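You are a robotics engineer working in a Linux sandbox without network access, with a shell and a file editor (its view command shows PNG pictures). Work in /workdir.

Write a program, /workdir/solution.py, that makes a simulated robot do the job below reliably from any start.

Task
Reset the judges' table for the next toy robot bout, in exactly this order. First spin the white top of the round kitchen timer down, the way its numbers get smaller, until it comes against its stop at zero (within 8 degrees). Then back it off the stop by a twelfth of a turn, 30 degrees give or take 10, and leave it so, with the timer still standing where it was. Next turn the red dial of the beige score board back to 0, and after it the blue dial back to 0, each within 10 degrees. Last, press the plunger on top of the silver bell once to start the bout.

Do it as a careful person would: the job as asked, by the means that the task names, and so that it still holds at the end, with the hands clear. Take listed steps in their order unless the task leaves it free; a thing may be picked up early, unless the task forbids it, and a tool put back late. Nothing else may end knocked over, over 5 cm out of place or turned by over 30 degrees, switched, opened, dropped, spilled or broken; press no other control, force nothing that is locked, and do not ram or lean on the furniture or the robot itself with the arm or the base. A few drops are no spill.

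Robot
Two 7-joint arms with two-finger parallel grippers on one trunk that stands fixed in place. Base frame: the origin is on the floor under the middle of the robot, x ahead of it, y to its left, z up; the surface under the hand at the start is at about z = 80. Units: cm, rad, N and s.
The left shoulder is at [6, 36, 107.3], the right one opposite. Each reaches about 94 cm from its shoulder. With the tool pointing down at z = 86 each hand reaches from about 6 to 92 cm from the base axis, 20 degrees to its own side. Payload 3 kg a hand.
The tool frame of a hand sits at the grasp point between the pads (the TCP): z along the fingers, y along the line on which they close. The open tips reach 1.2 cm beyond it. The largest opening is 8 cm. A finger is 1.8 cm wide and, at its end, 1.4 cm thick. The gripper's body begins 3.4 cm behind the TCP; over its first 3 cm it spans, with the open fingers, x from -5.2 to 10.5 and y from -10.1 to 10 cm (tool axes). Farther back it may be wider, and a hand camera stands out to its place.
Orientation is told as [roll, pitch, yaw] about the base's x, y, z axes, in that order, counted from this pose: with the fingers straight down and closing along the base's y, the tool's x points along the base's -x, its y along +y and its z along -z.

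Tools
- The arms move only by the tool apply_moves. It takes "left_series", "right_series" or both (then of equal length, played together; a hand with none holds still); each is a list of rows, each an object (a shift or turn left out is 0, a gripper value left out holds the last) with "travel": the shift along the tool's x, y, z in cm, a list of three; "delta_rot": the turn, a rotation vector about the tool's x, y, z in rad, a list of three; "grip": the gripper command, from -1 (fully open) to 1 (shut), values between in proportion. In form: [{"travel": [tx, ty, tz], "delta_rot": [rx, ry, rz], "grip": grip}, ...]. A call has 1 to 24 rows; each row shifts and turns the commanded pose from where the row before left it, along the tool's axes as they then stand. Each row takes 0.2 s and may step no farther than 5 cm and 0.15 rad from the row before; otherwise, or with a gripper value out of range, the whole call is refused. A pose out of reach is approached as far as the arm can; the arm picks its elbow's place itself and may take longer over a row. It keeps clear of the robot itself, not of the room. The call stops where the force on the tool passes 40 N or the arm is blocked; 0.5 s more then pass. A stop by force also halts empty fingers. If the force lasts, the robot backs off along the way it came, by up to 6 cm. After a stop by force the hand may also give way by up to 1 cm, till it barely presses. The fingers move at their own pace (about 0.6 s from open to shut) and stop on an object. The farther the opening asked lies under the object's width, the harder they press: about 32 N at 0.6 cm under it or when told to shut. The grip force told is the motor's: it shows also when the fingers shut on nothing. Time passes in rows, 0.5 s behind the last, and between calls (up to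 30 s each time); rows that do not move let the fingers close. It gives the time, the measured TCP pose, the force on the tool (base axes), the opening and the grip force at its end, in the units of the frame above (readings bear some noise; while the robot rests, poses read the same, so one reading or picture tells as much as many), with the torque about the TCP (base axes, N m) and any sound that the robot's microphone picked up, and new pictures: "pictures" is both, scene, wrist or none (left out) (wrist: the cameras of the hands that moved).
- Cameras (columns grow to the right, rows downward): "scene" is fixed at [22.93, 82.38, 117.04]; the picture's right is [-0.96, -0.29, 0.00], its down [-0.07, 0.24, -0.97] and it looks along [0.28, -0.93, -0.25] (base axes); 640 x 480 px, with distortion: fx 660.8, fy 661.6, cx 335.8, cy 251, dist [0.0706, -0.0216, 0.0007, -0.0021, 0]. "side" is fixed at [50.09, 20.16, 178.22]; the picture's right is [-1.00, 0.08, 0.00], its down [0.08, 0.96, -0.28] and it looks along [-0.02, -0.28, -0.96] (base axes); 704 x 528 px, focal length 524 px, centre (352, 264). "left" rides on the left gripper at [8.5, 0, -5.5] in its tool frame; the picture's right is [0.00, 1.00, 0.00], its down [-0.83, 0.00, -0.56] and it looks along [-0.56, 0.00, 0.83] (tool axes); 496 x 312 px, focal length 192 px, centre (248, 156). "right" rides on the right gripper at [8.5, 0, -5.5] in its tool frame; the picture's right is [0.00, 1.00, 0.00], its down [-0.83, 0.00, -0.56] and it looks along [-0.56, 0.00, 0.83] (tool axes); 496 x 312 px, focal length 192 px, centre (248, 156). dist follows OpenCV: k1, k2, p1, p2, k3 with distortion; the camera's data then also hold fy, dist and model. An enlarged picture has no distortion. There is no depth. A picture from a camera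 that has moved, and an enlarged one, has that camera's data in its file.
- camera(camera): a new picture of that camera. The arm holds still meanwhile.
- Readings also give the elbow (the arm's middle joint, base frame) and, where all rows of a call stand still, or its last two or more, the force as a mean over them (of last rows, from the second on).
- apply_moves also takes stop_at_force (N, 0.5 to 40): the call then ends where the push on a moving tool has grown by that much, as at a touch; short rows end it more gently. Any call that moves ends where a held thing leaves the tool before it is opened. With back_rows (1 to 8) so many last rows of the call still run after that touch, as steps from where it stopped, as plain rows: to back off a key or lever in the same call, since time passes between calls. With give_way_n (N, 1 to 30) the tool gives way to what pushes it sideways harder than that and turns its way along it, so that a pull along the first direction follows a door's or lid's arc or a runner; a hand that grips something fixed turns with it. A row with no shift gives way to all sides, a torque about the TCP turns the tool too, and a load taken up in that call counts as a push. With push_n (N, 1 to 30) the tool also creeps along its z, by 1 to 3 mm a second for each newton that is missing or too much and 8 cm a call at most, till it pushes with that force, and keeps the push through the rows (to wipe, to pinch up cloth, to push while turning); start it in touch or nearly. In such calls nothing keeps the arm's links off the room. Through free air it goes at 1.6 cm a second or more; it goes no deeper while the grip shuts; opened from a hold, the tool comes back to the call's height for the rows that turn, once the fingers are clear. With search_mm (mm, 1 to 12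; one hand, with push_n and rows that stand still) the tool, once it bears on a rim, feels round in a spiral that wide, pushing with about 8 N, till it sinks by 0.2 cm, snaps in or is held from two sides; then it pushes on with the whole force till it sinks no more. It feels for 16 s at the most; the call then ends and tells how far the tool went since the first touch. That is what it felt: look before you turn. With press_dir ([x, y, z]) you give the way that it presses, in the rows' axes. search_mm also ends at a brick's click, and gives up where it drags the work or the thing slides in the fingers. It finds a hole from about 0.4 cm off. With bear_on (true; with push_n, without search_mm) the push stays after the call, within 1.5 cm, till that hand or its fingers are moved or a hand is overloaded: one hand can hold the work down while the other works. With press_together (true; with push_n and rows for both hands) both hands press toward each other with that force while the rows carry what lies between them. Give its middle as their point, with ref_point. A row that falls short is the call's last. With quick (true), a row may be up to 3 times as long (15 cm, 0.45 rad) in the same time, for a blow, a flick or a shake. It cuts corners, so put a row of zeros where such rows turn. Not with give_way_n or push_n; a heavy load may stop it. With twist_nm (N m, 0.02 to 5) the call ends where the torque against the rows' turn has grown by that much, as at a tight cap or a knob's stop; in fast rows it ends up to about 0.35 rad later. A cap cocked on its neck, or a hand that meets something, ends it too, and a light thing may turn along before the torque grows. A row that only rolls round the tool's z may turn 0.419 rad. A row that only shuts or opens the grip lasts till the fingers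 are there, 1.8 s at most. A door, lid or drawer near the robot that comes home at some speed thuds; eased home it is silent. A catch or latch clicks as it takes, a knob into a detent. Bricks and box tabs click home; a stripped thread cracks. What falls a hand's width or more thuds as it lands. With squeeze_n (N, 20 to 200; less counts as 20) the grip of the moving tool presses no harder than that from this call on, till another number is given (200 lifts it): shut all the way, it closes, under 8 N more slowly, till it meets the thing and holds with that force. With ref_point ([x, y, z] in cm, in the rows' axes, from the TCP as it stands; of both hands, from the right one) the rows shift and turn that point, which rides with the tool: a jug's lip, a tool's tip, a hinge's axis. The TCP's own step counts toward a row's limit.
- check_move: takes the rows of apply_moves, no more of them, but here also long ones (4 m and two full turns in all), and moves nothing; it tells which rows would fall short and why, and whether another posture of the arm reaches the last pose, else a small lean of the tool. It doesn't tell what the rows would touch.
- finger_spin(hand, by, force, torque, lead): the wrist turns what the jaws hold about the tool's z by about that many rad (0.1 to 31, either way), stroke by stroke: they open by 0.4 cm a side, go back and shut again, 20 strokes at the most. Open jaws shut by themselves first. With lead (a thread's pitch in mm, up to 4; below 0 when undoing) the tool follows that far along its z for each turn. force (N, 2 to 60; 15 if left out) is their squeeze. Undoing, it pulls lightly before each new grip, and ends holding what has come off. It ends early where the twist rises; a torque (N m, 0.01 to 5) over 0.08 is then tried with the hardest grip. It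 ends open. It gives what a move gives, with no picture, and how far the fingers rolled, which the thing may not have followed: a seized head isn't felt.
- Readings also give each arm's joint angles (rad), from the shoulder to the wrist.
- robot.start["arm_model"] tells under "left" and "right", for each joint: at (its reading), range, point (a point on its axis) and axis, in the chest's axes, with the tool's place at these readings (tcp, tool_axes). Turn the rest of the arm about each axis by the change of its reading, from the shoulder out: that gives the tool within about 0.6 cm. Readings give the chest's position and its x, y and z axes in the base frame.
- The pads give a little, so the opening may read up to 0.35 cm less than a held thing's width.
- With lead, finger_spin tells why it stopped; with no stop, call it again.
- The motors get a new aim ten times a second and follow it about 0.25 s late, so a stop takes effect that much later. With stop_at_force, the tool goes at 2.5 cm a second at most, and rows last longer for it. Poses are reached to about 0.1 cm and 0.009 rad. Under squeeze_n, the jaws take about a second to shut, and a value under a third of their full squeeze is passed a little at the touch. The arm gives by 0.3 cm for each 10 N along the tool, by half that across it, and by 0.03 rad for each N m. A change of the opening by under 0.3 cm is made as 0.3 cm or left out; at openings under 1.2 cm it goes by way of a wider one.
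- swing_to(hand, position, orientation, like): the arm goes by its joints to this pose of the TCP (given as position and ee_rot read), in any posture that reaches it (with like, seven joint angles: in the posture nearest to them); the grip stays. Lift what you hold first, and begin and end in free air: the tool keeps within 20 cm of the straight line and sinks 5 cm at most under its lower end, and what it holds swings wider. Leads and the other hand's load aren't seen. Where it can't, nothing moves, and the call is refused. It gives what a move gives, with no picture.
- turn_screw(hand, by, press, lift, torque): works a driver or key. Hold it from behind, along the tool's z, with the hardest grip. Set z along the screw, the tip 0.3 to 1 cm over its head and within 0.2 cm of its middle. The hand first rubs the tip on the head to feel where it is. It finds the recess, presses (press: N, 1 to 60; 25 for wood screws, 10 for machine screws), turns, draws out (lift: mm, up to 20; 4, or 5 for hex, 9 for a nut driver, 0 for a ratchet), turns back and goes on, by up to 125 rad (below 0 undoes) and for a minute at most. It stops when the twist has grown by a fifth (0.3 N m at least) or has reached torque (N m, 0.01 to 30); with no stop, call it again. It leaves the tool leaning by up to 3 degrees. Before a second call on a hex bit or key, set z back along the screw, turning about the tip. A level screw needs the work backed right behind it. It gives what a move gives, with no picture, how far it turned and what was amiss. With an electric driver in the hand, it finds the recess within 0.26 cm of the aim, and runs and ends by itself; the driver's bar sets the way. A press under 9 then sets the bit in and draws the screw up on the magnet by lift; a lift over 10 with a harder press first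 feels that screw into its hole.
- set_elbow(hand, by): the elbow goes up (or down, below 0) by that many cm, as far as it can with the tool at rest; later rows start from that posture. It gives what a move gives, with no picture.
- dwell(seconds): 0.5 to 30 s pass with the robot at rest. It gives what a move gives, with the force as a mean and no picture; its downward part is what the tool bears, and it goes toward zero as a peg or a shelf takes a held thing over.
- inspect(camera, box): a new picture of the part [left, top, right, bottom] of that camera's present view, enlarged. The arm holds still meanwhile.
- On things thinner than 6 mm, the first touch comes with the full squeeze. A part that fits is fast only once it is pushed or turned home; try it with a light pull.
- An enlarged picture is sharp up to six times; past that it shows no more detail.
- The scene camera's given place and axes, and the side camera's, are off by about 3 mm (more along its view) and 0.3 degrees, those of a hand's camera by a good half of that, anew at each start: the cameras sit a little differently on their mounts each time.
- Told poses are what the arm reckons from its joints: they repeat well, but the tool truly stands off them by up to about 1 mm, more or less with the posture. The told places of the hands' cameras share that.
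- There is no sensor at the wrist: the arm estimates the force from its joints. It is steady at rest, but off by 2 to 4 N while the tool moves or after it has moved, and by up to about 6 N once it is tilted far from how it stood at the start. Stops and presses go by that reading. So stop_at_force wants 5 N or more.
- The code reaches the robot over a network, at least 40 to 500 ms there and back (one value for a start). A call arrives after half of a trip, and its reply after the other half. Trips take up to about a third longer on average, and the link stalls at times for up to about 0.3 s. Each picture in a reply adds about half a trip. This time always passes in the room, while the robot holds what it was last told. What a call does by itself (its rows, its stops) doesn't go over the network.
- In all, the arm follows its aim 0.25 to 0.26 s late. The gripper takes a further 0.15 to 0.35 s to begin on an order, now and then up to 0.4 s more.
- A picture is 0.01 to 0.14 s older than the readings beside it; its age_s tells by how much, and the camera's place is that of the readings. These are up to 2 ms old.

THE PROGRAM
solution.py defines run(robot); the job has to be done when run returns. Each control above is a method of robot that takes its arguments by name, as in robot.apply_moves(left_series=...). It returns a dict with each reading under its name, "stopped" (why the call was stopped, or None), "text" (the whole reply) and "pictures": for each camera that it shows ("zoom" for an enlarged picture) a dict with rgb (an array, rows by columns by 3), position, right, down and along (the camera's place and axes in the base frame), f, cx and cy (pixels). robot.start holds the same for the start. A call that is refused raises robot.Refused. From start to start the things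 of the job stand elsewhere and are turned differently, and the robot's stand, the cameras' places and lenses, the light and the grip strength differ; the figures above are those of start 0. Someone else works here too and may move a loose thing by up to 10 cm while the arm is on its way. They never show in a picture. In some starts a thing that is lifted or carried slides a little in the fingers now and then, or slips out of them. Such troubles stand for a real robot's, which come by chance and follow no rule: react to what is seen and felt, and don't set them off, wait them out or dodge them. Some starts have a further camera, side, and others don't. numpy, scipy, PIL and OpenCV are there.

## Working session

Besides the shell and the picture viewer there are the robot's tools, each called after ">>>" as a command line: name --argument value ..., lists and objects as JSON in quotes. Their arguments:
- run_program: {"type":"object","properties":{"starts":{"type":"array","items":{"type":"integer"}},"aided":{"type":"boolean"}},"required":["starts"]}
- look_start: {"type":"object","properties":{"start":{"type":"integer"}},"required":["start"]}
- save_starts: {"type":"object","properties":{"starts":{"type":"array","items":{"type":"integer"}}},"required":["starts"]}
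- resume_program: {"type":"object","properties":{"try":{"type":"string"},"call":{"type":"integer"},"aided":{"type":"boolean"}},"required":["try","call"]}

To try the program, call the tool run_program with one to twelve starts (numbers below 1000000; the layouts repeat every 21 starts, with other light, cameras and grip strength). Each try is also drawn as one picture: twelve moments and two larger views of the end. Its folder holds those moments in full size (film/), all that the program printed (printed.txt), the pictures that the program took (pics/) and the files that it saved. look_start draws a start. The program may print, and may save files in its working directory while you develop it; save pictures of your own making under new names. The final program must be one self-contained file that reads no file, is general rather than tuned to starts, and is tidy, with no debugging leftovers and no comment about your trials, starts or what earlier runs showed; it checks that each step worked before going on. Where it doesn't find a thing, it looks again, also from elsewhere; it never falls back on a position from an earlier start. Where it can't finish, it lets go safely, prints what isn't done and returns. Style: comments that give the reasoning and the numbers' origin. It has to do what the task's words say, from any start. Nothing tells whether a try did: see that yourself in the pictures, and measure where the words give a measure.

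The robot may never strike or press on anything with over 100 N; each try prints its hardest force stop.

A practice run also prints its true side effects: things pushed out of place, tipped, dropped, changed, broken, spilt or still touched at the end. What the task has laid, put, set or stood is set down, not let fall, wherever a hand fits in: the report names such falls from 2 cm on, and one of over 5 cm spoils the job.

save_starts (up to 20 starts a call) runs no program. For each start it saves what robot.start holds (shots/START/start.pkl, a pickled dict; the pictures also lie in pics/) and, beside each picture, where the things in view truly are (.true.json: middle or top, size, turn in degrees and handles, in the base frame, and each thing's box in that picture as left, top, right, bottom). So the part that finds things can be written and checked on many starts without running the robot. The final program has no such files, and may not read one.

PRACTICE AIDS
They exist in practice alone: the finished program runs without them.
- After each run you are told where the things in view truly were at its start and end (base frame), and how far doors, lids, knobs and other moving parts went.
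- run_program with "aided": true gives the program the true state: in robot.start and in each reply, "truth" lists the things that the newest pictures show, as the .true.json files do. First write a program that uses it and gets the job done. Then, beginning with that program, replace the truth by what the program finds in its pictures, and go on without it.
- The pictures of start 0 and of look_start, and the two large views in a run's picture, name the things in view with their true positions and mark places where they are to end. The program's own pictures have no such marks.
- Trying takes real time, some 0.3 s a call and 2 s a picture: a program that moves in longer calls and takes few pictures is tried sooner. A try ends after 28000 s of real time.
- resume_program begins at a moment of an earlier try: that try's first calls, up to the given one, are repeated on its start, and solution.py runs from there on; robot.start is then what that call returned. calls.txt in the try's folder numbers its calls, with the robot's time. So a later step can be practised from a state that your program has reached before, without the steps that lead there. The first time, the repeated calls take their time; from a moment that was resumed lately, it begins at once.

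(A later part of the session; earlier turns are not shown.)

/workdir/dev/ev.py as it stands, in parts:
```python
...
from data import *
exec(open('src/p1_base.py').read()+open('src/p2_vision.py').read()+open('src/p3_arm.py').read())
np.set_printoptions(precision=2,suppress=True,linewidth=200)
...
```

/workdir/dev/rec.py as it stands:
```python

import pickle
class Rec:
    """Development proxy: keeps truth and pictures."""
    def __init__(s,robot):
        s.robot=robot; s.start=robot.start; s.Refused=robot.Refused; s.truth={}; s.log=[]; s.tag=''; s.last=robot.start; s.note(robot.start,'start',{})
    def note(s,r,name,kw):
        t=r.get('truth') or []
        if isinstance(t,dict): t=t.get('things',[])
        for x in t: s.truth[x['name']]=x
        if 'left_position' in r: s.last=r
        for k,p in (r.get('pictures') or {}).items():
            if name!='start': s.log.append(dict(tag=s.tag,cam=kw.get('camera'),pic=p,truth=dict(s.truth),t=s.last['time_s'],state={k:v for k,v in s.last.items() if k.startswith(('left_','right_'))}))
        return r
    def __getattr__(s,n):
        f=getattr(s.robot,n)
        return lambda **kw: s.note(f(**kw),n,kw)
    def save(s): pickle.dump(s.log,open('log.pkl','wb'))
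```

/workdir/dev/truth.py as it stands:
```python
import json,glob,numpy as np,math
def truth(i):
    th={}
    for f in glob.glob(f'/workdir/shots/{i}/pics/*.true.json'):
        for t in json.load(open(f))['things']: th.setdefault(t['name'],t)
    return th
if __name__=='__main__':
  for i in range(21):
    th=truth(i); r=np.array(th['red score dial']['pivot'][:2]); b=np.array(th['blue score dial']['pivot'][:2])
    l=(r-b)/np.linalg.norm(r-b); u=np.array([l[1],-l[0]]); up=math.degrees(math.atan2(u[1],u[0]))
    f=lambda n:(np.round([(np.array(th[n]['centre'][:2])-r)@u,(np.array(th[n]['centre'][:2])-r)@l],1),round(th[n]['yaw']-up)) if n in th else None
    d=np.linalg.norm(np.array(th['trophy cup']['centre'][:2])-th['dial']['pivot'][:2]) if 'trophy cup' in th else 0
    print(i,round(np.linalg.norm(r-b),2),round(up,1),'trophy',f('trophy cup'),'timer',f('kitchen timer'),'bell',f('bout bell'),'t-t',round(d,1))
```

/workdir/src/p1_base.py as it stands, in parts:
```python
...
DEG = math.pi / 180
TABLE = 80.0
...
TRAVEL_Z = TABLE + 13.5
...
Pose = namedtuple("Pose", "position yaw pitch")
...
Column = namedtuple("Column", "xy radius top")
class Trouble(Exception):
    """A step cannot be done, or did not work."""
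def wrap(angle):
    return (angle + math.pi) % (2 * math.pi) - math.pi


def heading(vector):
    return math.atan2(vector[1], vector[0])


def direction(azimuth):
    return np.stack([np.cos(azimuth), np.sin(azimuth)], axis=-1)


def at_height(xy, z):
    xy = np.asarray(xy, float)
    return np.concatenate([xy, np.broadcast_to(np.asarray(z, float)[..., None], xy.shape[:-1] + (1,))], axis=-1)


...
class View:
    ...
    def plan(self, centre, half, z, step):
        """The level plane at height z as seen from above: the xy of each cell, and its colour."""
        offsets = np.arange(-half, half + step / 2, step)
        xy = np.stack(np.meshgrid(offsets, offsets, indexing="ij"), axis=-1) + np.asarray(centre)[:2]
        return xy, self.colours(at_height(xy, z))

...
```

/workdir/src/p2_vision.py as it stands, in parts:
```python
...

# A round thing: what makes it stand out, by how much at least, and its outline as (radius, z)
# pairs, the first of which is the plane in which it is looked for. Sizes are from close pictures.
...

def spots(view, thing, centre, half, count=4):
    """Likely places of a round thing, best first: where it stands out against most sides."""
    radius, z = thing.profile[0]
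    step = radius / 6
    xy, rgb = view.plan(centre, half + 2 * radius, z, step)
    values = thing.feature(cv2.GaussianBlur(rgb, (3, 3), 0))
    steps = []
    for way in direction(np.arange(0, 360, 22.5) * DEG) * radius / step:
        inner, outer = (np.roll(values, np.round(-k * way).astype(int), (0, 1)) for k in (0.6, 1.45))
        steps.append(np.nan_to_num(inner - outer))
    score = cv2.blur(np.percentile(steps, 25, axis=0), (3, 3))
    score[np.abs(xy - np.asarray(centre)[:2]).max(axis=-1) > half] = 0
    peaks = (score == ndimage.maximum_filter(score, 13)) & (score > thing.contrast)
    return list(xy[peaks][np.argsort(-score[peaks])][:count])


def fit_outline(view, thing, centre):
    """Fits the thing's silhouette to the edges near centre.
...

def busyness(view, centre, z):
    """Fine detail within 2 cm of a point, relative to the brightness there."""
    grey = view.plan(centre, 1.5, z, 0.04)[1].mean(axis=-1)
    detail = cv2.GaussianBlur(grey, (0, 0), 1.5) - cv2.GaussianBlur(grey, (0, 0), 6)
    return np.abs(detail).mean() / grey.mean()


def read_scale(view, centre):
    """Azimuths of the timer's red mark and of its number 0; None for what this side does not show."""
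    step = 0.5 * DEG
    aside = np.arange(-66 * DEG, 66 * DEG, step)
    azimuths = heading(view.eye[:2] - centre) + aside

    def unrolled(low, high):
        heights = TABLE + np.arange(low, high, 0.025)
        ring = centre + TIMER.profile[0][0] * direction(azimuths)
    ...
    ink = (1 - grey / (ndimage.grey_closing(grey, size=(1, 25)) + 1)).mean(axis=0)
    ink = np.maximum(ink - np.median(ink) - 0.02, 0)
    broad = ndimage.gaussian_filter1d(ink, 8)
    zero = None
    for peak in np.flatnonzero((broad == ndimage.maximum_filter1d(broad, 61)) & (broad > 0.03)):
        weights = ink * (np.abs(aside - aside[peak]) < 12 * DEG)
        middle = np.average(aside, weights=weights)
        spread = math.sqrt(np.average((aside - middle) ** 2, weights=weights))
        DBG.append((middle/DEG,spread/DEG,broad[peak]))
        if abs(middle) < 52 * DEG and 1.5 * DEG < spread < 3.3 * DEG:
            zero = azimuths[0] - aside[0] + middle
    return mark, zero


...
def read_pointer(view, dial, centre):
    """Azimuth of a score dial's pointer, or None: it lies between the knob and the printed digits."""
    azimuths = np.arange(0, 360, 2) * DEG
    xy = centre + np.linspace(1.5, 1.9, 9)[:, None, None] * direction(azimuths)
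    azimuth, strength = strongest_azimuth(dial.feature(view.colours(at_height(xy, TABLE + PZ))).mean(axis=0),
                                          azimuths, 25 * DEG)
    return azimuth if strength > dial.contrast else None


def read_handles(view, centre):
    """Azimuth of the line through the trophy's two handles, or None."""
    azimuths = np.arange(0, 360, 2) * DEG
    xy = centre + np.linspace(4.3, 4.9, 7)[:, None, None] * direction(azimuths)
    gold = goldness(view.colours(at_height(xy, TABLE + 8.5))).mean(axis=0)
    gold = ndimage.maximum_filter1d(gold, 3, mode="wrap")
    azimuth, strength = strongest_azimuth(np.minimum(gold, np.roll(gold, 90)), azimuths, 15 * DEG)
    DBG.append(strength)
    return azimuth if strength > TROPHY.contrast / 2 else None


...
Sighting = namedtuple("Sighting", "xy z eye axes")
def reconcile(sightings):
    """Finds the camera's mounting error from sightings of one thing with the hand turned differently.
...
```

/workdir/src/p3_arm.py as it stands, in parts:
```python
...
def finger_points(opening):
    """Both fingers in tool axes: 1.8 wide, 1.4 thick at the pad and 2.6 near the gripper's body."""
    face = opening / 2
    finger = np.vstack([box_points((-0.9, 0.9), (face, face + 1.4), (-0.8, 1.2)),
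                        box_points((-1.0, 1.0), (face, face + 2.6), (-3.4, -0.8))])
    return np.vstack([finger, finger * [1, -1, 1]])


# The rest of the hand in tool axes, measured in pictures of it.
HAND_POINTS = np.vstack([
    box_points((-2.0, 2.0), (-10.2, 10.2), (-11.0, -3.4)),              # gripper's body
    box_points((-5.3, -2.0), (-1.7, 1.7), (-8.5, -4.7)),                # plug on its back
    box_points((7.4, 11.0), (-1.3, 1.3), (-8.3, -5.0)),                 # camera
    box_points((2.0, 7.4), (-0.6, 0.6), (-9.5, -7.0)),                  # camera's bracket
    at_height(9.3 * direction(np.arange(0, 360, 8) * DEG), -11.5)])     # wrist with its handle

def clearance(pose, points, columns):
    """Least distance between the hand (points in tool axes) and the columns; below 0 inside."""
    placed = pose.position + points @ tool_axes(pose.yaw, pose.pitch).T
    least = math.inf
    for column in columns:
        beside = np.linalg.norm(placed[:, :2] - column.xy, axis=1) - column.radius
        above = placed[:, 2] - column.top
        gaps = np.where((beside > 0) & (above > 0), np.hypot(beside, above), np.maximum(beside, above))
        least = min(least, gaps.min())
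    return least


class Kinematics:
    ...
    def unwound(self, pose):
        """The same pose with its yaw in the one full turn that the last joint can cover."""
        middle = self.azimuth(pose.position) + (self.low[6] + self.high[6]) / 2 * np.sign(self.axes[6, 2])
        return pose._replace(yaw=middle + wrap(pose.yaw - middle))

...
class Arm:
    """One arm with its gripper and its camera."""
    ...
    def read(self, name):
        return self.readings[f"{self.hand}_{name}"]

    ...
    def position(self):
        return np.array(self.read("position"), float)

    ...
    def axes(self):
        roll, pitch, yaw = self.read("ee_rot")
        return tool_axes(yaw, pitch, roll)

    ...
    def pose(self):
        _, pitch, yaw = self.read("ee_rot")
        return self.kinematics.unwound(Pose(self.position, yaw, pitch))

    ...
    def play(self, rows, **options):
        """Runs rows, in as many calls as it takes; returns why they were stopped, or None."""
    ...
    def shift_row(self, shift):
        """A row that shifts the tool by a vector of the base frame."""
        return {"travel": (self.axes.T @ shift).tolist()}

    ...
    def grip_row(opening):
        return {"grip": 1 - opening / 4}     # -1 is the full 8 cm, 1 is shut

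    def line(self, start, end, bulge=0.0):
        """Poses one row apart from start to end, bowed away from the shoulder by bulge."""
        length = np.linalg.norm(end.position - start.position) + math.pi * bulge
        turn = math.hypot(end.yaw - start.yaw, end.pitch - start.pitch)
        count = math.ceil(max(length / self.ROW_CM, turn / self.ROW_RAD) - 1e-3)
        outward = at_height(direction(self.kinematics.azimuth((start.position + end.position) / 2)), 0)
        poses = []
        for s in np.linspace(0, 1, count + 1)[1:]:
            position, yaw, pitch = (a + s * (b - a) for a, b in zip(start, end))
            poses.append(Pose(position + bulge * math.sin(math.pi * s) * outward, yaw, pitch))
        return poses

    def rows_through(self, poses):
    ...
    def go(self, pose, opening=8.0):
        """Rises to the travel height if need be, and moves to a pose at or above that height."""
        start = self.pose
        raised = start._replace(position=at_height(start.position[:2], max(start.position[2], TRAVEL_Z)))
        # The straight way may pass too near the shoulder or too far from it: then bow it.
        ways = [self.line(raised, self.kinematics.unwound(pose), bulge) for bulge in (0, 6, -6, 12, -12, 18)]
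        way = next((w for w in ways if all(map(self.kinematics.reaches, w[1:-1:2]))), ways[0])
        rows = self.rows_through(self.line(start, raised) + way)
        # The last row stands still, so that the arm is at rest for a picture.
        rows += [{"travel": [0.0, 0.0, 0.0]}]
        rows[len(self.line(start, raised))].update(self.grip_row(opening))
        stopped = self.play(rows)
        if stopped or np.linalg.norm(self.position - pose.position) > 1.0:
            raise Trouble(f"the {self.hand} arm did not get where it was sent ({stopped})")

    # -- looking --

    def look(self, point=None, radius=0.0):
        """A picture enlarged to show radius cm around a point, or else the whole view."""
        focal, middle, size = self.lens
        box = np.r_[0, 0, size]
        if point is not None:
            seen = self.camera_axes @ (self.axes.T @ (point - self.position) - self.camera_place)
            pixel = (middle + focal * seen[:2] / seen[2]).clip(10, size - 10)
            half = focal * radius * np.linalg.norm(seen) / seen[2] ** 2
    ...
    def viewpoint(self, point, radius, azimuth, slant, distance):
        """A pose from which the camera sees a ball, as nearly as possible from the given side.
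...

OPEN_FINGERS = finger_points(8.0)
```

```bash
cd /workdir; python - <<'E'
s=open('src/p2_vision.py').read()
a=s.index('# A round thing:'); b=s.index('def spots(')
s=s[:a]+'''# A round thing: the feature by which it stands out, the least contrast in it, the radius of the
# close picture taken of it, and its outline as (radius, z) pairs, the first of which is the plane
# where it is looked for. Sizes were measured in enlarged pictures. Of the timer this is the white
# top; of the bell, the bright patch in which its dome mirrors the room; of a dial, the knob.
Round = namedtuple("Round", "name feature contrast frame profile")
TIMER = Round("timer", whiteness, 0.12, 4.6, ((3.15, TABLE + 5.0), (3.15, TABLE + 3.45), (2.5, TABLE + 6.1)))
BELL = Round("bell", whiteness, 0.12, 5.5, ((3.0, TABLE + 2.9),))
TROPHY = Round("trophy", goldness, 0.1, 6.5, ((3.15, TABLE + 10.5), (2.9, TABLE + 7.5)))
RED = Round("red dial", redness, 0.15, 3.5, ((1.1, TABLE + 2.2), (1.1, TABLE + 1.3)))
BLUE = Round("blue dial", blueness, 0.15, 3.5, ((1.1, TABLE + 2.2), (1.1, TABLE + 1.3)))


'''+s[b:]
a=s.index('def busyness('); b=s.index('def read_scale(')
s=s[:a]+'''def mirrors(view, centre, z):
    """Whether a bright disc is full of fine detail: some 7 % on the bell, 1 % on the timer."""
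    grey = view.plan(centre, 1.5, z, 0.04)[1].mean(axis=-1)
    detail = cv2.GaussianBlur(grey, (0, 0), 1.5) - cv2.GaussianBlur(grey, (0, 0), 6)
    return np.abs(detail).mean() / grey.mean() > 0.028


def recognise(view, thing, near):
    """The thing's xy if this close picture shows it within 1.5 cm of near, else None."""
    radius, z = thing.profile[0]
    for spot in spots(view, thing, near, 1.5)[:1] + [near]:
        centre, oversize, share = fit_outline(view, thing, spot)
        if share > 0.6 and abs(oversize) < 0.12 * radius:
            if thing not in (TIMER, BELL) or mirrors(view, centre, z) == (thing is BELL):
                return centre
    return None


'''+s[b:]
s=s.replace("        DBG.append((middle/DEG,spread/DEG,broad[peak]))\n","").replace("    DBG.append(strength)\n","").replace("TABLE + PZ","TABLE + 1.7")
open('src/p2_vision.py','w').write(s)

s=open('src/p3_arm.py').read()
s=s.replace('''        """Poses one row apart from start to end, bowed away from the shoulder by bulge."""
''','''        """Poses one row apart from start to end, bowed away from the shoulder by bulge."""
''')
s=s.replace('''    # -- looking --
''','''    def lower(self, position):
        """Goes down to a position from above it, and stops at the first touch."""
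        start = self.pose
        # 10 N is clear of the 2 to 4 N by which the force reading wanders in motion.
        stopped = self.play(self.rows_through(self.line(start, start._replace(position=position))), stop_at_force=10)
        if stopped or np.linalg.norm(self.position - position) > 0.5:
            raise Trouble(f"the {self.hand} hand was held up on its way down ({stopped})")

    def grip(self, width, squeeze):
        self.play([self.grip_row(0.0), {}, {}], squeeze_n=squeeze)
        if not width - 0.6 < self.read("opening") < width + 0.4:
            raise Trouble(f"the fingers closed to {self.read('opening')} cm instead of {width} cm")

    def bear_down(self, force):
        """Pushes what the hand holds onto the table; returns the force that was reached."""
        unloaded, borne, depth = self.read("mean force")[2], 0.0, 0.0
        for _ in range(4):
            # The arm gives by 0.03 cm for each N: a little less than that never overshoots. The
            # limit on the depth keeps fingers that slide from getting far.
            step = min(0.027 * (force - borne), 0.042 * force - depth)
            if abs(step) < 0.04:
                break
            depth += step
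            if self.play([self.shift_row([0, 0, -step / 2])] * 2 + [{}, {}]):
                raise Trouble("pressing down was stopped")
            borne = self.read("mean force")[2] - unloaded
        return borne

    def spin(self, turn, pace, **options):
        """Turns the hand about the vertical through the TCP, by up to pace in each row."""
        count = math.ceil(abs(turn) / pace)
        return self.play([{"delta_rot": (self.axes.T @ [0, 0, turn / count]).tolist()}] * count, **options)

    def let_go(self, opening, borne=0.0):
        """Takes most of the push off, so that the fingers do not snap down, and opens them."""
        self.play([self.shift_row([0, 0, 0.024 * borne]), {}, self.grip_row(opening)])

    def plan_sweep(self, point, opening, turns, yaws, columns):
        """Poses for a grip at point and a turn about the vertical, clear of the columns.

        turns are the turns that would do, best first; yaws are (cost, yaw) pairs to begin from.
        Leaning the hand helps past a tall neighbour and near the shoulder. Its range keeps the
        camera and the plug 1 cm higher than the grip, and so above all low things on the table.
        """
        hand = np.vstack([HAND_POINTS, finger_points(opening)])
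        columns = [c for c in columns if np.linalg.norm(c.xy - point[:2]) < c.radius + 18]
        starts = []
        for (cost, yaw), pitch in itertools.product(yaws, (0.0, 0.15, -0.15, 0.3, -0.3, 0.42, 0.55)):
            # Leaning lowers a corner of the finger tips, which are 1.2 long and 0.9 to each side.
            dip = 1.2 * math.cos(pitch) + 0.9 * abs(math.sin(pitch)) - 1.2
            start = self.kinematics.unwound(Pose(point + [0, 0, dip], yaw, pitch))
            starts.append((cost + 6 * abs(pitch) + 0.3 * abs(start.yaw - self.pose.yaw), start))
        starts.sort(key=lambda entry: entry[0])
        for room, turn, (_, start) in itertools.product((2.0, 1.4, 1.0, 0.6), turns, starts):
            steps = np.linspace(0, turn, math.ceil(abs(turn) / (5 * DEG)) + 1)
            sweep = [start._replace(yaw=start.yaw + step) for step in steps]
            if all(clearance(pose, hand, columns) > room for pose in sweep):
                if all(map(self.kinematics.reaches, sweep[::3] + [sweep[-1], above(start), above(sweep[-1])])):
                    return sweep
        raise Trouble(f"there is no room for the {self.hand} hand at {np.round(point)}")

    # -- looking --
''')
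s=s.replace('''def clearance(''','''def above(pose):
    return pose._replace(position=at_height(pose.position[:2], max(pose.position[2], TRAVEL_Z)))


def clearance(''')
s=s.replace('''        raised = start._replace(position=at_height(start.position[:2], max(start.position[2], TRAVEL_Z)))
''','''        rise = self.line(start, above(start))
''').replace('self.line(raised, self','self.line(above(start), self').replace('self.line(start, raised) + way','rise + way').replace('rows[len(self.line(start, raised))]','rows[len(rise)]')
s=s.replace('''        rows += [{"travel": [0.0, 0.0, 0.0]}]
''','''        rows += [{}]
''')
s=s.replace('''

OPEN_FINGERS = finger_points(8.0)
''','').replace('''# The rest of the hand in tool''','''OPEN_FINGERS = finger_points(8.0)

# The rest of the hand in tool''')
open('src/p3_arm.py','w').write(s)
E
cat > src/p4_job.py <<'E'

# ---------------------------------------------------------------------------------------------
# The job
# ---------------------------------------------------------------------------------------------

# Places that the survey looks down on, one after another, till it has found everything. Each
# picture covers about 50 by 90 cm; they overlap, since the fingers hide two corners of each.
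SURVEY = [(58, -10), (46, 24), (64, 12), (70, -18), (42, 42), (42, -20), (44, 4), (66, 34)]

# The timer runs down by itself, by 0.1 degrees a second. Left near the upper end of the 20 to 40
# degrees that are asked, it is near their middle when the rest of the job is done.
BACK_OFF, BACK_OFF_RANGE = 35 * DEG, (32 * DEG, 38 * DEG)

ANY_YAW = [(0.0, yaw * DEG) for yaw in range(0, 360, 10)]


class Lost(Trouble):
    """A thing is not where it was last seen."""

    def __init__(self, thing):
        super().__init__(f"the {thing.name} is no longer where it was seen")
        self.thing = thing


class Job:
    def __init__(self, robot):
        self.arms = {hand: Arm(robot, hand) for hand in ("left", "right")}
        self.places = {}        # thing -> xy where it was last seen
        self.handles = None     # azimuth of the trophy's handles, once known
        self.mark = None        # azimuth of the timer's red mark, once known
        self.reading = None     # what the timer shows, as long as nothing has touched it since

    # -- arms --

    def park(self, arm):
        """Puts a hand high up on its own side, out of the other one's way."""
        rest = Pose(at_height(arm.kinematics.shoulder + [44, 0], TABLE + 30), 0.0, 0.0)
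        if np.linalg.norm(arm.position - rest.position) > 2:
            arm.go(rest)

    def arm_at(self, xy):
        """The arm on the side of that place, after the other one has made room."""
        mine, other = ("left", "right") if xy[1] >= 0 else ("right", "left")
        self.park(self.arms[other])
        return self.arms[mine]

    def withdraw(self):
        """Lets go of whatever a lowered hand may hold, and lifts it straight up."""
        for arm in self.arms.values():
            if arm.position[2] < TRAVEL_Z - 1:
                opening = min(8.0, arm.read("opening") + 1.7)
                arm.let_go(opening, max(arm.read("ft_force")[2], 0.0))
                arm.go(above(arm.pose), opening)

    # -- finding --

    @staticmethod
    def look_down(arm, xy, z, radius, distance):
        """Brings the camera over a point, on the side of the arm's shoulder if it can."""
        azimuth = arm.kinematics.azimuth(np.asarray(xy)) + math.pi
        arm.go(arm.viewpoint(at_height(xy, z), radius, azimuth, 8 * DEG, distance))

    def search(self, things, first=()):
        """Looks from one place after another till all of these things are found."""
        for thing in things:
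            self.places.pop(thing, None)
        for place in list(first) + SURVEY:
            missing = [thing for thing in things if thing not in self.places]
            if not missing:
                break
            arm = self.arm_at(place)
            self.look_down(arm, place, TABLE, 0.0, 37)
            wide = arm.look()
            for thing in missing:
                for spot in spots(wide, thing, place, 32):
                    close = arm.look(at_height(spot, thing.profile[0][1]), thing.frame + 1)
                    centre = recognise(close, thing, spot)
                    if centre is not None and (thing not in (RED, BLUE) or read_pointer(close, thing, centre) is not None):
                        self.places[thing] = centre
                        break
        # The trophy is only something to keep away from: the job can do without it.
        missing = [thing.name for thing in things if thing not in self.places and thing is not TROPHY]
        if missing:
            raise Trouble("not found: " + ", ".join(missing))

    def sight(self, arm, thing):
        """A close picture of a thing from where the hand is, and the sighting made in it."""
        z = thing.profile[0][1]
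        view = arm.look(at_height(self.places[thing], z), thing.frame)
        centre = recognise(view, thing, self.places[thing])
        if centre is None:
            raise Lost(thing)
        return view, Sighting(centre, z, view.eye, arm.axes)

    def calibrate(self, arm, sightings):
        """Places things (thing -> its sightings) and takes out the camera's mounting error."""
        errors = []
        for thing, seen in sightings.items():
            self.places[thing], error, disagreement = reconcile(seen)
            if disagreement > 0.25:
                raise Lost(thing)
            errors.append(error)
        arm.camera_error += np.mean(errors, axis=0)

    def obstacles(self, arm, work):
        """The tall things round the one worked on; a trophy that may matter is looked at anew."""
        # It matters within the hand's 11 cm and its own 5, plus the 10 that someone may move it.
        if TROPHY in self.places and np.linalg.norm(self.places[TROPHY] - self.places[work]) < 27:
            self.look_down(arm, self.places[TROPHY], TABLE + 9, 5.5, 22)
            view, sighting = self.sight(arm, TROPHY)
            self.places[TROPHY], self.handles = sighting.xy, read_handles(view, sighting.xy)
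        columns = [Column(self.places[thing], radius, TABLE + height)
                   for thing, radius, height in ((TIMER, 3.2, 6.1), (BELL, 3.7, 6.4)) if thing is not work]
        if TROPHY in self.places:
            # A cup of radius 3.2 with two thin handles that end 5.2 from its middle.
            cup = self.places[TROPHY]
            columns.append(Column(cup, 3.2, TABLE + 10.5))
            if self.handles is None:
                columns.append(Column(cup, 5.2, TABLE + 9.7))
            else:
                columns += [Column(cup + out * direction(self.handles), 0.4, TABLE + 9.7)
                            for out in (-4.8, -4.2, -3.6, 3.6, 4.2, 4.8)]
        return columns

    def hover(self, arm, thing, pose, opening):
        """Goes above a pose and makes sure, last thing before going down, that the thing is there."""
        arm.go(above(pose), opening)
        if np.linalg.norm(self.sight(arm, thing)[1].xy - self.places[thing]) > 0.6:
            raise Lost(thing)

    def survey(self):
        self.search([RED, BLUE, BELL, TIMER, TROPHY])
        # The knobs are fixed, so the grip has to be true to a millimetre: look at them twice,
        # with the hand turned half round in between.
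        middle = (self.places[RED] + self.places[BLUE]) / 2
        arm = self.arm_at(middle)
        sightings = {RED: [], BLUE: []}
        for side in (0, math.pi):
            arm.go(arm.viewpoint(at_height(middle, TABLE + 2), 7, arm.kinematics.azimuth(middle) + side, 0, 23))
            for dial, seen in sightings.items():
                seen.append(self.sight(arm, dial)[1])
        self.calibrate(arm, sightings)
        if abs(np.linalg.norm(self.places[RED] - self.places[BLUE]) - 9.1) > 2:
            raise Trouble("the red and the blue knob that were found are not on one score board")

    # -- the timer --

    def read_timer(self, arm):
        """How far the timer is from its stop: the angle from its 0 to the red mark."""
        if self.reading is not None:
            return self.reading
        # Each view reads 52 degrees to either side. Four go all round, and none of them needs
        # the hand between the timer and the shoulder, where the elbow has no room.
        outward = arm.kinematics.azimuth(self.places[TIMER])
        sides = [outward + side * DEG for side in (-135, -45, 45, 135)]
        if arm.hand == "left":
            sides = sides[1:] + sides[:1]
        else:
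            sides = sides[2::-1] + sides[3:]
        if self.mark is not None:
            sides.insert(0, self.mark - BACK_OFF / 2)
        mark, zero, sightings = None, None, []
        for side in sides + [side + 45 * DEG for side in sides]:
            arm.go(arm.viewpoint(at_height(self.places[TIMER], TABLE + 4.5), 4, side, 45 * DEG, 23))
            view, sighting = self.sight(arm, TIMER)
            self.places[TIMER] = sighting.xy
            sightings.append(sighting)
            new_mark, new_zero = read_scale(view, sighting.xy)
            mark, zero = mark if new_mark is None else new_mark, zero if new_zero is None else new_zero
            # The first reading takes at least three views, to calibrate the camera as well.
            if mark is not None and zero is not None and (self.mark is not None or len(sightings) >= 3):
                if len(sightings) > 1:
                    self.calibrate(arm, {TIMER: sightings})
                # The top turns through 355 degrees; what is left of the circle is a misread 0.
                self.mark, self.reading = mark, (mark - zero + 4 * DEG) % (2 * math.pi) - 4 * DEG
                print(f"The timer shows {self.reading / DEG:.1f} degrees.")
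                return self.reading
        raise Trouble("the timer's scale cannot be read")

    def twist_timer(self, arm, turn):
        """One stroke on the timer's top, by that turn or as much of it as there is room for."""
        columns = self.obstacles(arm, TIMER)
        # The finger tips, 1.2 below the TCP, stay 0.6 above the seam and take the top alone.
        sweep = arm.plan_sweep(at_height(self.places[TIMER], TABLE + 5.2), 8.0,
                               [turn, turn / 2, turn / 3], ANY_YAW, columns)
        self.hover(arm, TIMER, sweep[0], 8.0)
        self.reading = None
        arm.lower(sweep[0].position)
        # The timer stands loose and would turn along. Pressed onto the table, its base holds;
        # a light grip and a brisk turn let it creep least.
        arm.grip(6.3, 23)
        borne = arm.bear_down(27)
        stopped = arm.spin(sweep[-1].yaw - sweep[0].yaw, arm.ROW_RAD)
        if stopped:
            raise Trouble(f"turning the timer was stopped ({stopped})")
        arm.let_go(8.0, borne)

    def turn_timer_down(self):
        arm = self.arm_at(self.places[TIMER])
        for _ in range(8):
            reading = self.read_timer(arm)
            if reading < 3 * DEG:
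                return
            # The numbers grow counter-clockwise, so that is the way that brings 0 to the mark.
            # A little more makes up for creep; at the stop the base merely follows.
            self.twist_timer(arm, 1.02 * reading + 3 * DEG)
        raise Trouble("the timer does not come to its stop")

    def back_timer_off(self):
        arm = self.arm_at(self.places[TIMER])
        for _ in range(6):
            reading = self.read_timer(arm)
            if BACK_OFF_RANGE[0] < reading < BACK_OFF_RANGE[1]:
                return
            self.twist_timer(arm, 1.02 * (reading - BACK_OFF))
        raise Trouble("the timer cannot be set to a twelfth of a turn")

    # -- the score board --

    def zero_dial(self, dial):
        arm = self.arm_at((self.places[RED] + self.places[BLUE]) / 2)
        # The digits stand 40 degrees apart, clockwise from 0 to 5, and the 0 lies 10 degrees
        # counter-clockwise of the way from the blue knob to the red one.
        zero = heading(self.places[RED] - self.places[BLUE]) + 10 * DEG
        columns = self.obstacles(arm, dial)
        self.look_down(arm, self.places[dial], TABLE + 2, 3, 23)
        for _ in range(6):
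            view, sighting = self.sight(arm, dial)
            pointer = read_pointer(view, dial, sighting.xy)
            if pointer is None:
                raise Trouble(f"the pointer of the {dial.name} cannot be seen")
            turn = (zero - pointer + 80 * DEG) % (2 * math.pi) - 80 * DEG
            print(f"The {dial.name} is {turn / DEG:.1f} degrees from 0.")
            if abs(turn) < 6 * DEG:
                return
            # The pads close across the pointer; up to 30 degrees off that they still miss it.
            yaws = [(abs(skew) / 15, pointer + (skew + flip) * DEG) for skew in range(-30, 31, 10) for flip in (0, 180)]
            # The finger tips end 0.35 above the board, which is 1.2 thick.
            sweep = arm.plan_sweep(at_height(self.places[dial], TABLE + 2.75), 4.0,
                                   [turn, min(turn, 40 * DEG)], yaws, columns)
            self.hover(arm, dial, sweep[0], 4.0)
            arm.lower(sweep[0].position)
            arm.grip(2.3, 20)
            # The detents take less than 0.15 N m: much more than that is the dial's stop.
            arm.spin(sweep[-1].yaw - sweep[0].yaw, 0.12, twist_nm=0.4)
            arm.let_go(4.0)
            arm.go(above(arm.pose), 4.0)
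        raise Trouble(f"the {dial.name} does not come to 0")

    # -- the bell --

    def ring_bell(self):
        arm = self.arm_at(self.places[BELL])
        columns = self.obstacles(arm, BELL)
        self.look_down(arm, self.places[BELL], TABLE + 3, 4.5, 22)
        self.places[BELL] = self.sight(arm, BELL)[1].xy
        # The plunger's top is 6.4 high and it travels 0.6: the shut finger tips are sent 0.25
        # farther than that, which the arm's own give turns into some 8 N.
        bottom = arm.plan_sweep(at_height(self.places[BELL], TABLE + 6.4 - 0.6 - 0.25 + 1.25), 0.0,
                                [0.0], ANY_YAW, columns)[0]
        self.hover(arm, BELL, bottom, 0.0)
        arm.lower(bottom.position + [0, 0, 1.6])
        unloaded = arm.read("ft_force")[2]
        arm.play([arm.shift_row([0, 0, -0.4])] * 4, stop_at_force=15)
        rung = bool(arm.readings.get("heard")) or arm.read("ft_force")[2] - unloaded > 6
        arm.go(above(arm.pose), 0.0)
        if not rung:
            raise Trouble("the bell's plunger was not felt or heard to go down")

    # -- all of it --

    def persevere(self, step):
        """Runs a step. Each step begins by looking, so after trouble it can simply begin again."""
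        for tries_left in (3, 2, 1, 0):
            try:
                return step()
            except Trouble as trouble:
                if not tries_left:
                    raise
                print(f"Looking again: {trouble}.")
                self.withdraw()
                if isinstance(trouble, Lost):
                    self.mark = self.reading = self.handles = None
                    self.search([trouble.thing], first=[self.places[trouble.thing]])


def run(robot):
    job = Job(robot)
    steps = [("finding the things", job.survey),
             ("turning the timer down to its stop", job.turn_timer_down),
             ("backing the timer off", job.back_timer_off),
             ("turning the red dial to 0", lambda: job.zero_dial(RED)),
             ("turning the blue dial to 0", lambda: job.zero_dial(BLUE)),
             ("pressing the bell", job.ring_bell)]
    for done, (_, step) in enumerate(steps):
        try:
            job.persevere(step)
        except (Trouble, robot.Refused) as trouble:
            # The order is part of the job, so the later steps are left as well.
            print(f"Stopped: {trouble}. Not done: {'; '.join(name for name, _ in steps[done:])}.")
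            job.withdraw()
            return
    print("The table is reset and the bout is started.")
E
cat > dev/test_plan.py <<'E'
import sys,pickle,time; sys.path.insert(0,'dev')
from truth import truth
exec(''.join(open(f'src/{f}.py').read() for f in ('p1_base','p2_vision','p3_arm','p4_job')))
class R: pass
def cols(t,skip):
    c=[Column(np.array(t[n]['centre'][:2]),r,h) for n,r,h in (('dial',3.2,86.1),('bout bell',3.7,86.4)) if n!=skip]
    tr=t.get('trophy cup',dict(centre=[70.1,-11.7],yaw=-106)); cup=np.array(tr['centre'][:2])
    return c+[Column(cup,3.2,90.5)]+[Column(cup+o*direction(tr['yaw']*DEG),0.4,89.7) for o in (-4.8,-4.2,-3.6,3.6,4.2,4.8)]
def show(a,p,o,turns,yaws,c,ref=0):
    t0=time.time()
    try: s=a.plan_sweep(p,o,turns,yaws,c)
    except Trouble: return 'FAIL'
    h=np.vstack([HAND_POINTS,finger_points(o)])
    return f"{a.hand[0]} y{(s[0].yaw-ref)/DEG:4.0f} t{(s[-1].yaw-s[0].yaw)/DEG:4.0f} p{s[0].pitch:5.2f} c{min(9,min(clearance(x,h,c) for x in s)):.1f} {time.time()-t0:.1f}s"
for i in range(21):
    r=R(); r.start=pickle.load(open(f'shots/{i}/start.pkl','rb')); A={h:Arm(r,h) for h in ('left','right')}; t=truth(i)
    arm=lambda p:A['left' if p[1]>=0 else 'right']
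    T=at_height(t['dial']['pivot'][:2],85.2); o=[show(arm(T),T,8,[124*DEG,62*DEG,41*DEG],ANY_YAW,cols(t,'dial'))]
    red,blue=(np.array(t[n+' score dial']['pivot'][:2]) for n in('red','blue')); zero=heading(red-blue)+10*DEG
    for k,d in ((red,80),(blue,40)):
        p=zero-d*DEG; yaws=[(abs(s)/15,p+(s+f)*DEG) for s in range(-30,31,10) for f in (0,180)]
        o.append(show(A['right'],at_height(k,82.75),4,[d*DEG,40*DEG],yaws,cols(t,''),p))
    B=at_height(t['bout bell']['centre'][:2],86.8); o.append(show(arm(B),B,0,[0],ANY_YAW,cols(t,'bout bell')))
    print(f'{i:2}',' | '.join(o))
E
python dev/test_plan.py
```

```text
 0 l y -80 t 124 p 0.00 c2.3 0.1s | r y  -0 t  80 p 0.00 c4.9 0.0s | r y   0 t  40 p 0.00 c8.2 0.0s | r y   0 t   0 p 0.00 c9.0 0.0s
 1 l y -60 t 124 p 0.00 c2.7 0.1s | r y   0 t  80 p 0.00 c4.0 0.0s | r y   0 t  40 p 0.00 c8.2 0.0s | r y   0 t   0 p 0.00 c4.6 0.0s
 2 l y -60 t 124 p 0.00 c9.0 0.1s | r y  20 t  80 p 0.00 c2.2 0.0s | r y   0 t  40 p 0.00 c8.2 0.0s | r y   0 t   0 p 0.00 c9.0 0.0s
 3 l y -60 t 124 p 0.00 c9.0 0.1s | r y  -0 t  80 p 0.00 c4.9 0.0s | r y   0 t  40 p 0.00 c8.3 0.0s | r y   0 t   0 p 0.00 c9.0 0.0s
 4 l y-200 t 124 p 0.15 c2.0 0.4s | r y  -0 t  80 p 0.00 c5.0 0.0s | r y   0 t  40 p 0.00 c8.3 0.0s | r y   0 t   0 p 0.00 c4.5 0.0s
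 5 l y -60 t 124 p 0.55 c9.0 0.4s | r y  -0 t  80 p 0.00 c5.0 0.0s | r y   0 t  40 p 0.00 c8.2 0.0s | r y   0 t   0 p 0.00 c9.0 0.0s
 6 l y -10 t 124 p 0.00 c9.0 0.0s | r y   0 t  80 p 0.00 c4.9 0.0s | r y   0 t  40 p 0.00 c8.3 0.0s | r y   0 t   0 p 0.00 c9.0 0.0s
 7 l y -40 t 124 p 0.00 c9.0 0.1s | r y   0 t  80 p 0.00 c4.9 0.0s | r y  -0 t  40 p 0.00 c8.2 0.0s | r y   0 t   0 p 0.00 c9.0 0.0s
 8 l y -40 t 124 p 0.15 c9.0 0.1s | r y  10 t  80 p 0.00 c2.4 0.0s | r y   0 t  40 p 0.00 c8.3 0.0s | r y   0 t   0 p 0.00 c9.0 0.0s
 9 l y -70 t 124 p 0.42 c9.0 0.4s | r y  20 t  80 p 0.00 c2.9 0.0s | r y   0 t  40 p 0.00 c8.2 0.0s | r y   0 t   0 p 0.00 c9.0 0.0s
10 l y -80 t 124 p 0.00 c9.0 0.1s | r y  -0 t  80 p 0.00 c3.5 0.0s | r y   0 t  40 p 0.00 c8.2 0.0s | r y   0 t   0 p 0.00 c9.0 0.0s
11 r y   0 t 124 p 0.00 c2.2 0.0s | r y   0 t  80 p 0.00 c3.5 0.0s | r y  -0 t  40 p 0.00 c8.2 0.0s | r y   0 t   0 p 0.00 c9.0 0.0s
12 l y -50 t 124 p 0.00 c9.0 0.1s | r y   0 t  80 p 0.00 c3.8 0.0s | r y   0 t  40 p 0.00 c8.3 0.0s | r y   0 t   0 p 0.00 c9.0 0.0s
13 l y -20 t  62 p 0.00 c3.1 0.4s | r y   0 t  80 p 0.00 c4.9 0.0s | r y   0 t  40 p 0.00 c8.1 0.0s | r y   0 t   0 p 0.00 c9.0 0.0s
14 l y -50 t 124 p 0.00 c4.3 0.1s | r y   0 t  80 p 0.00 c4.9 0.0s | r y   0 t  40 p 0.00 c8.3 0.0s | r y   0 t   0 p 0.00 c9.0 0.0s
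15 l y -40 t 124 p 0.00 c9.0 0.1s | r y -30 t  40 p 0.15 c1.5 0.2s | r y   0 t  40 p 0.00 c8.3 0.0s | r y   0 t   0 p 0.00 c6.1 0.0s
16 l y -40 t 124 p 0.00 c9.0 0.1s | r y   0 t  80 p 0.00 c4.0 0.0s | r y  -0 t  40 p 0.00 c8.2 0.0s | r y   0 t   0 p 0.00 c9.0 0.0s
17 l y -30 t 124 p 0.42 c9.0 0.4s | r y  -0 t  80 p 0.00 c4.9 0.0s | r y   0 t  40 p 0.00 c8.2 0.0s | r y   0 t   0 p 0.00 c9.0 0.0s
18 l y -40 t 124 p 0.00 c9.0 0.1s | r y -30 t  40 p 0.15 c2.0 0.1s | r y   0 t  40 p 0.00 c8.3 0.0s | r y   0 t   0 p 0.00 c4.5 0.0s
19 l y -60 t 124 p 0.00 c5.5 0.1s | r y   0 t  80 p 0.00 c2.9 0.0s | r y   0 t  40 p 0.00 c8.2 0.0s | r y   0 t   0 p 0.00 c9.0 0.0s
20 l y -50 t 124 p 0.00 c9.0 0.1s | r y  30 t  80 p-0.30 c0.8 0.3s | r y  -0 t  40 p 0.00 c6.5 0.0s | r y   0 t   0 p 0.00 c9.0 0.0s
```

```bash
cd /workdir; cat > dev/wrap.py <<'E'

_run=run; _print=print
def run(robot):
    global print
    r=Rec(robot)
    def print(*a):
        t=r.truth; tm=t.get('kitchen timer',{})
        _print(*a,f"[t={r.last['time_s']} dial={t.get('dial',{}).get('now')} yaw={tm.get('yaw')} at={tm.get('centre',[0,0])[:2]}]" if t else f"[t={r.last['time_s']}]")
    def spy(name,fmt):
        f=getattr(Arm,name)
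        def g(self,*a,**k):
            out=f(self,*a,**k); _print('   ',name,fmt(self,a,out)); return out
        setattr(Arm,name,g)
    spy('bear_down',lambda s,a,o:f"{o:.0f} z{s.position[2]} grip {s.read('grip_force')} open {s.read('opening')}")
    spy('spin',lambda s,a,o:f"{a[0]/DEG:.0f} pitch {s.pose.pitch:.2f} {o} F{s.read('ft_force')} z{s.position[2]} q4 {s.read('joint angles')[3]} q7 {s.read('joint angles')[6]} {s.readings.get('heard')}")
    try: _run(r)
    finally: r.save()
E
cat > build.sh <<'E'
#!/bin/sh
cd /workdir
cat src/p1_base.py src/p2_vision.py src/p3_arm.py src/p4_job.py > solution.py
if [ "$1" = dev ]; then cat dev/rec.py dev/wrap.py >> solution.py; fi
E
chmod +x build.sh; ./build.sh dev
```

```text
(no output)
```

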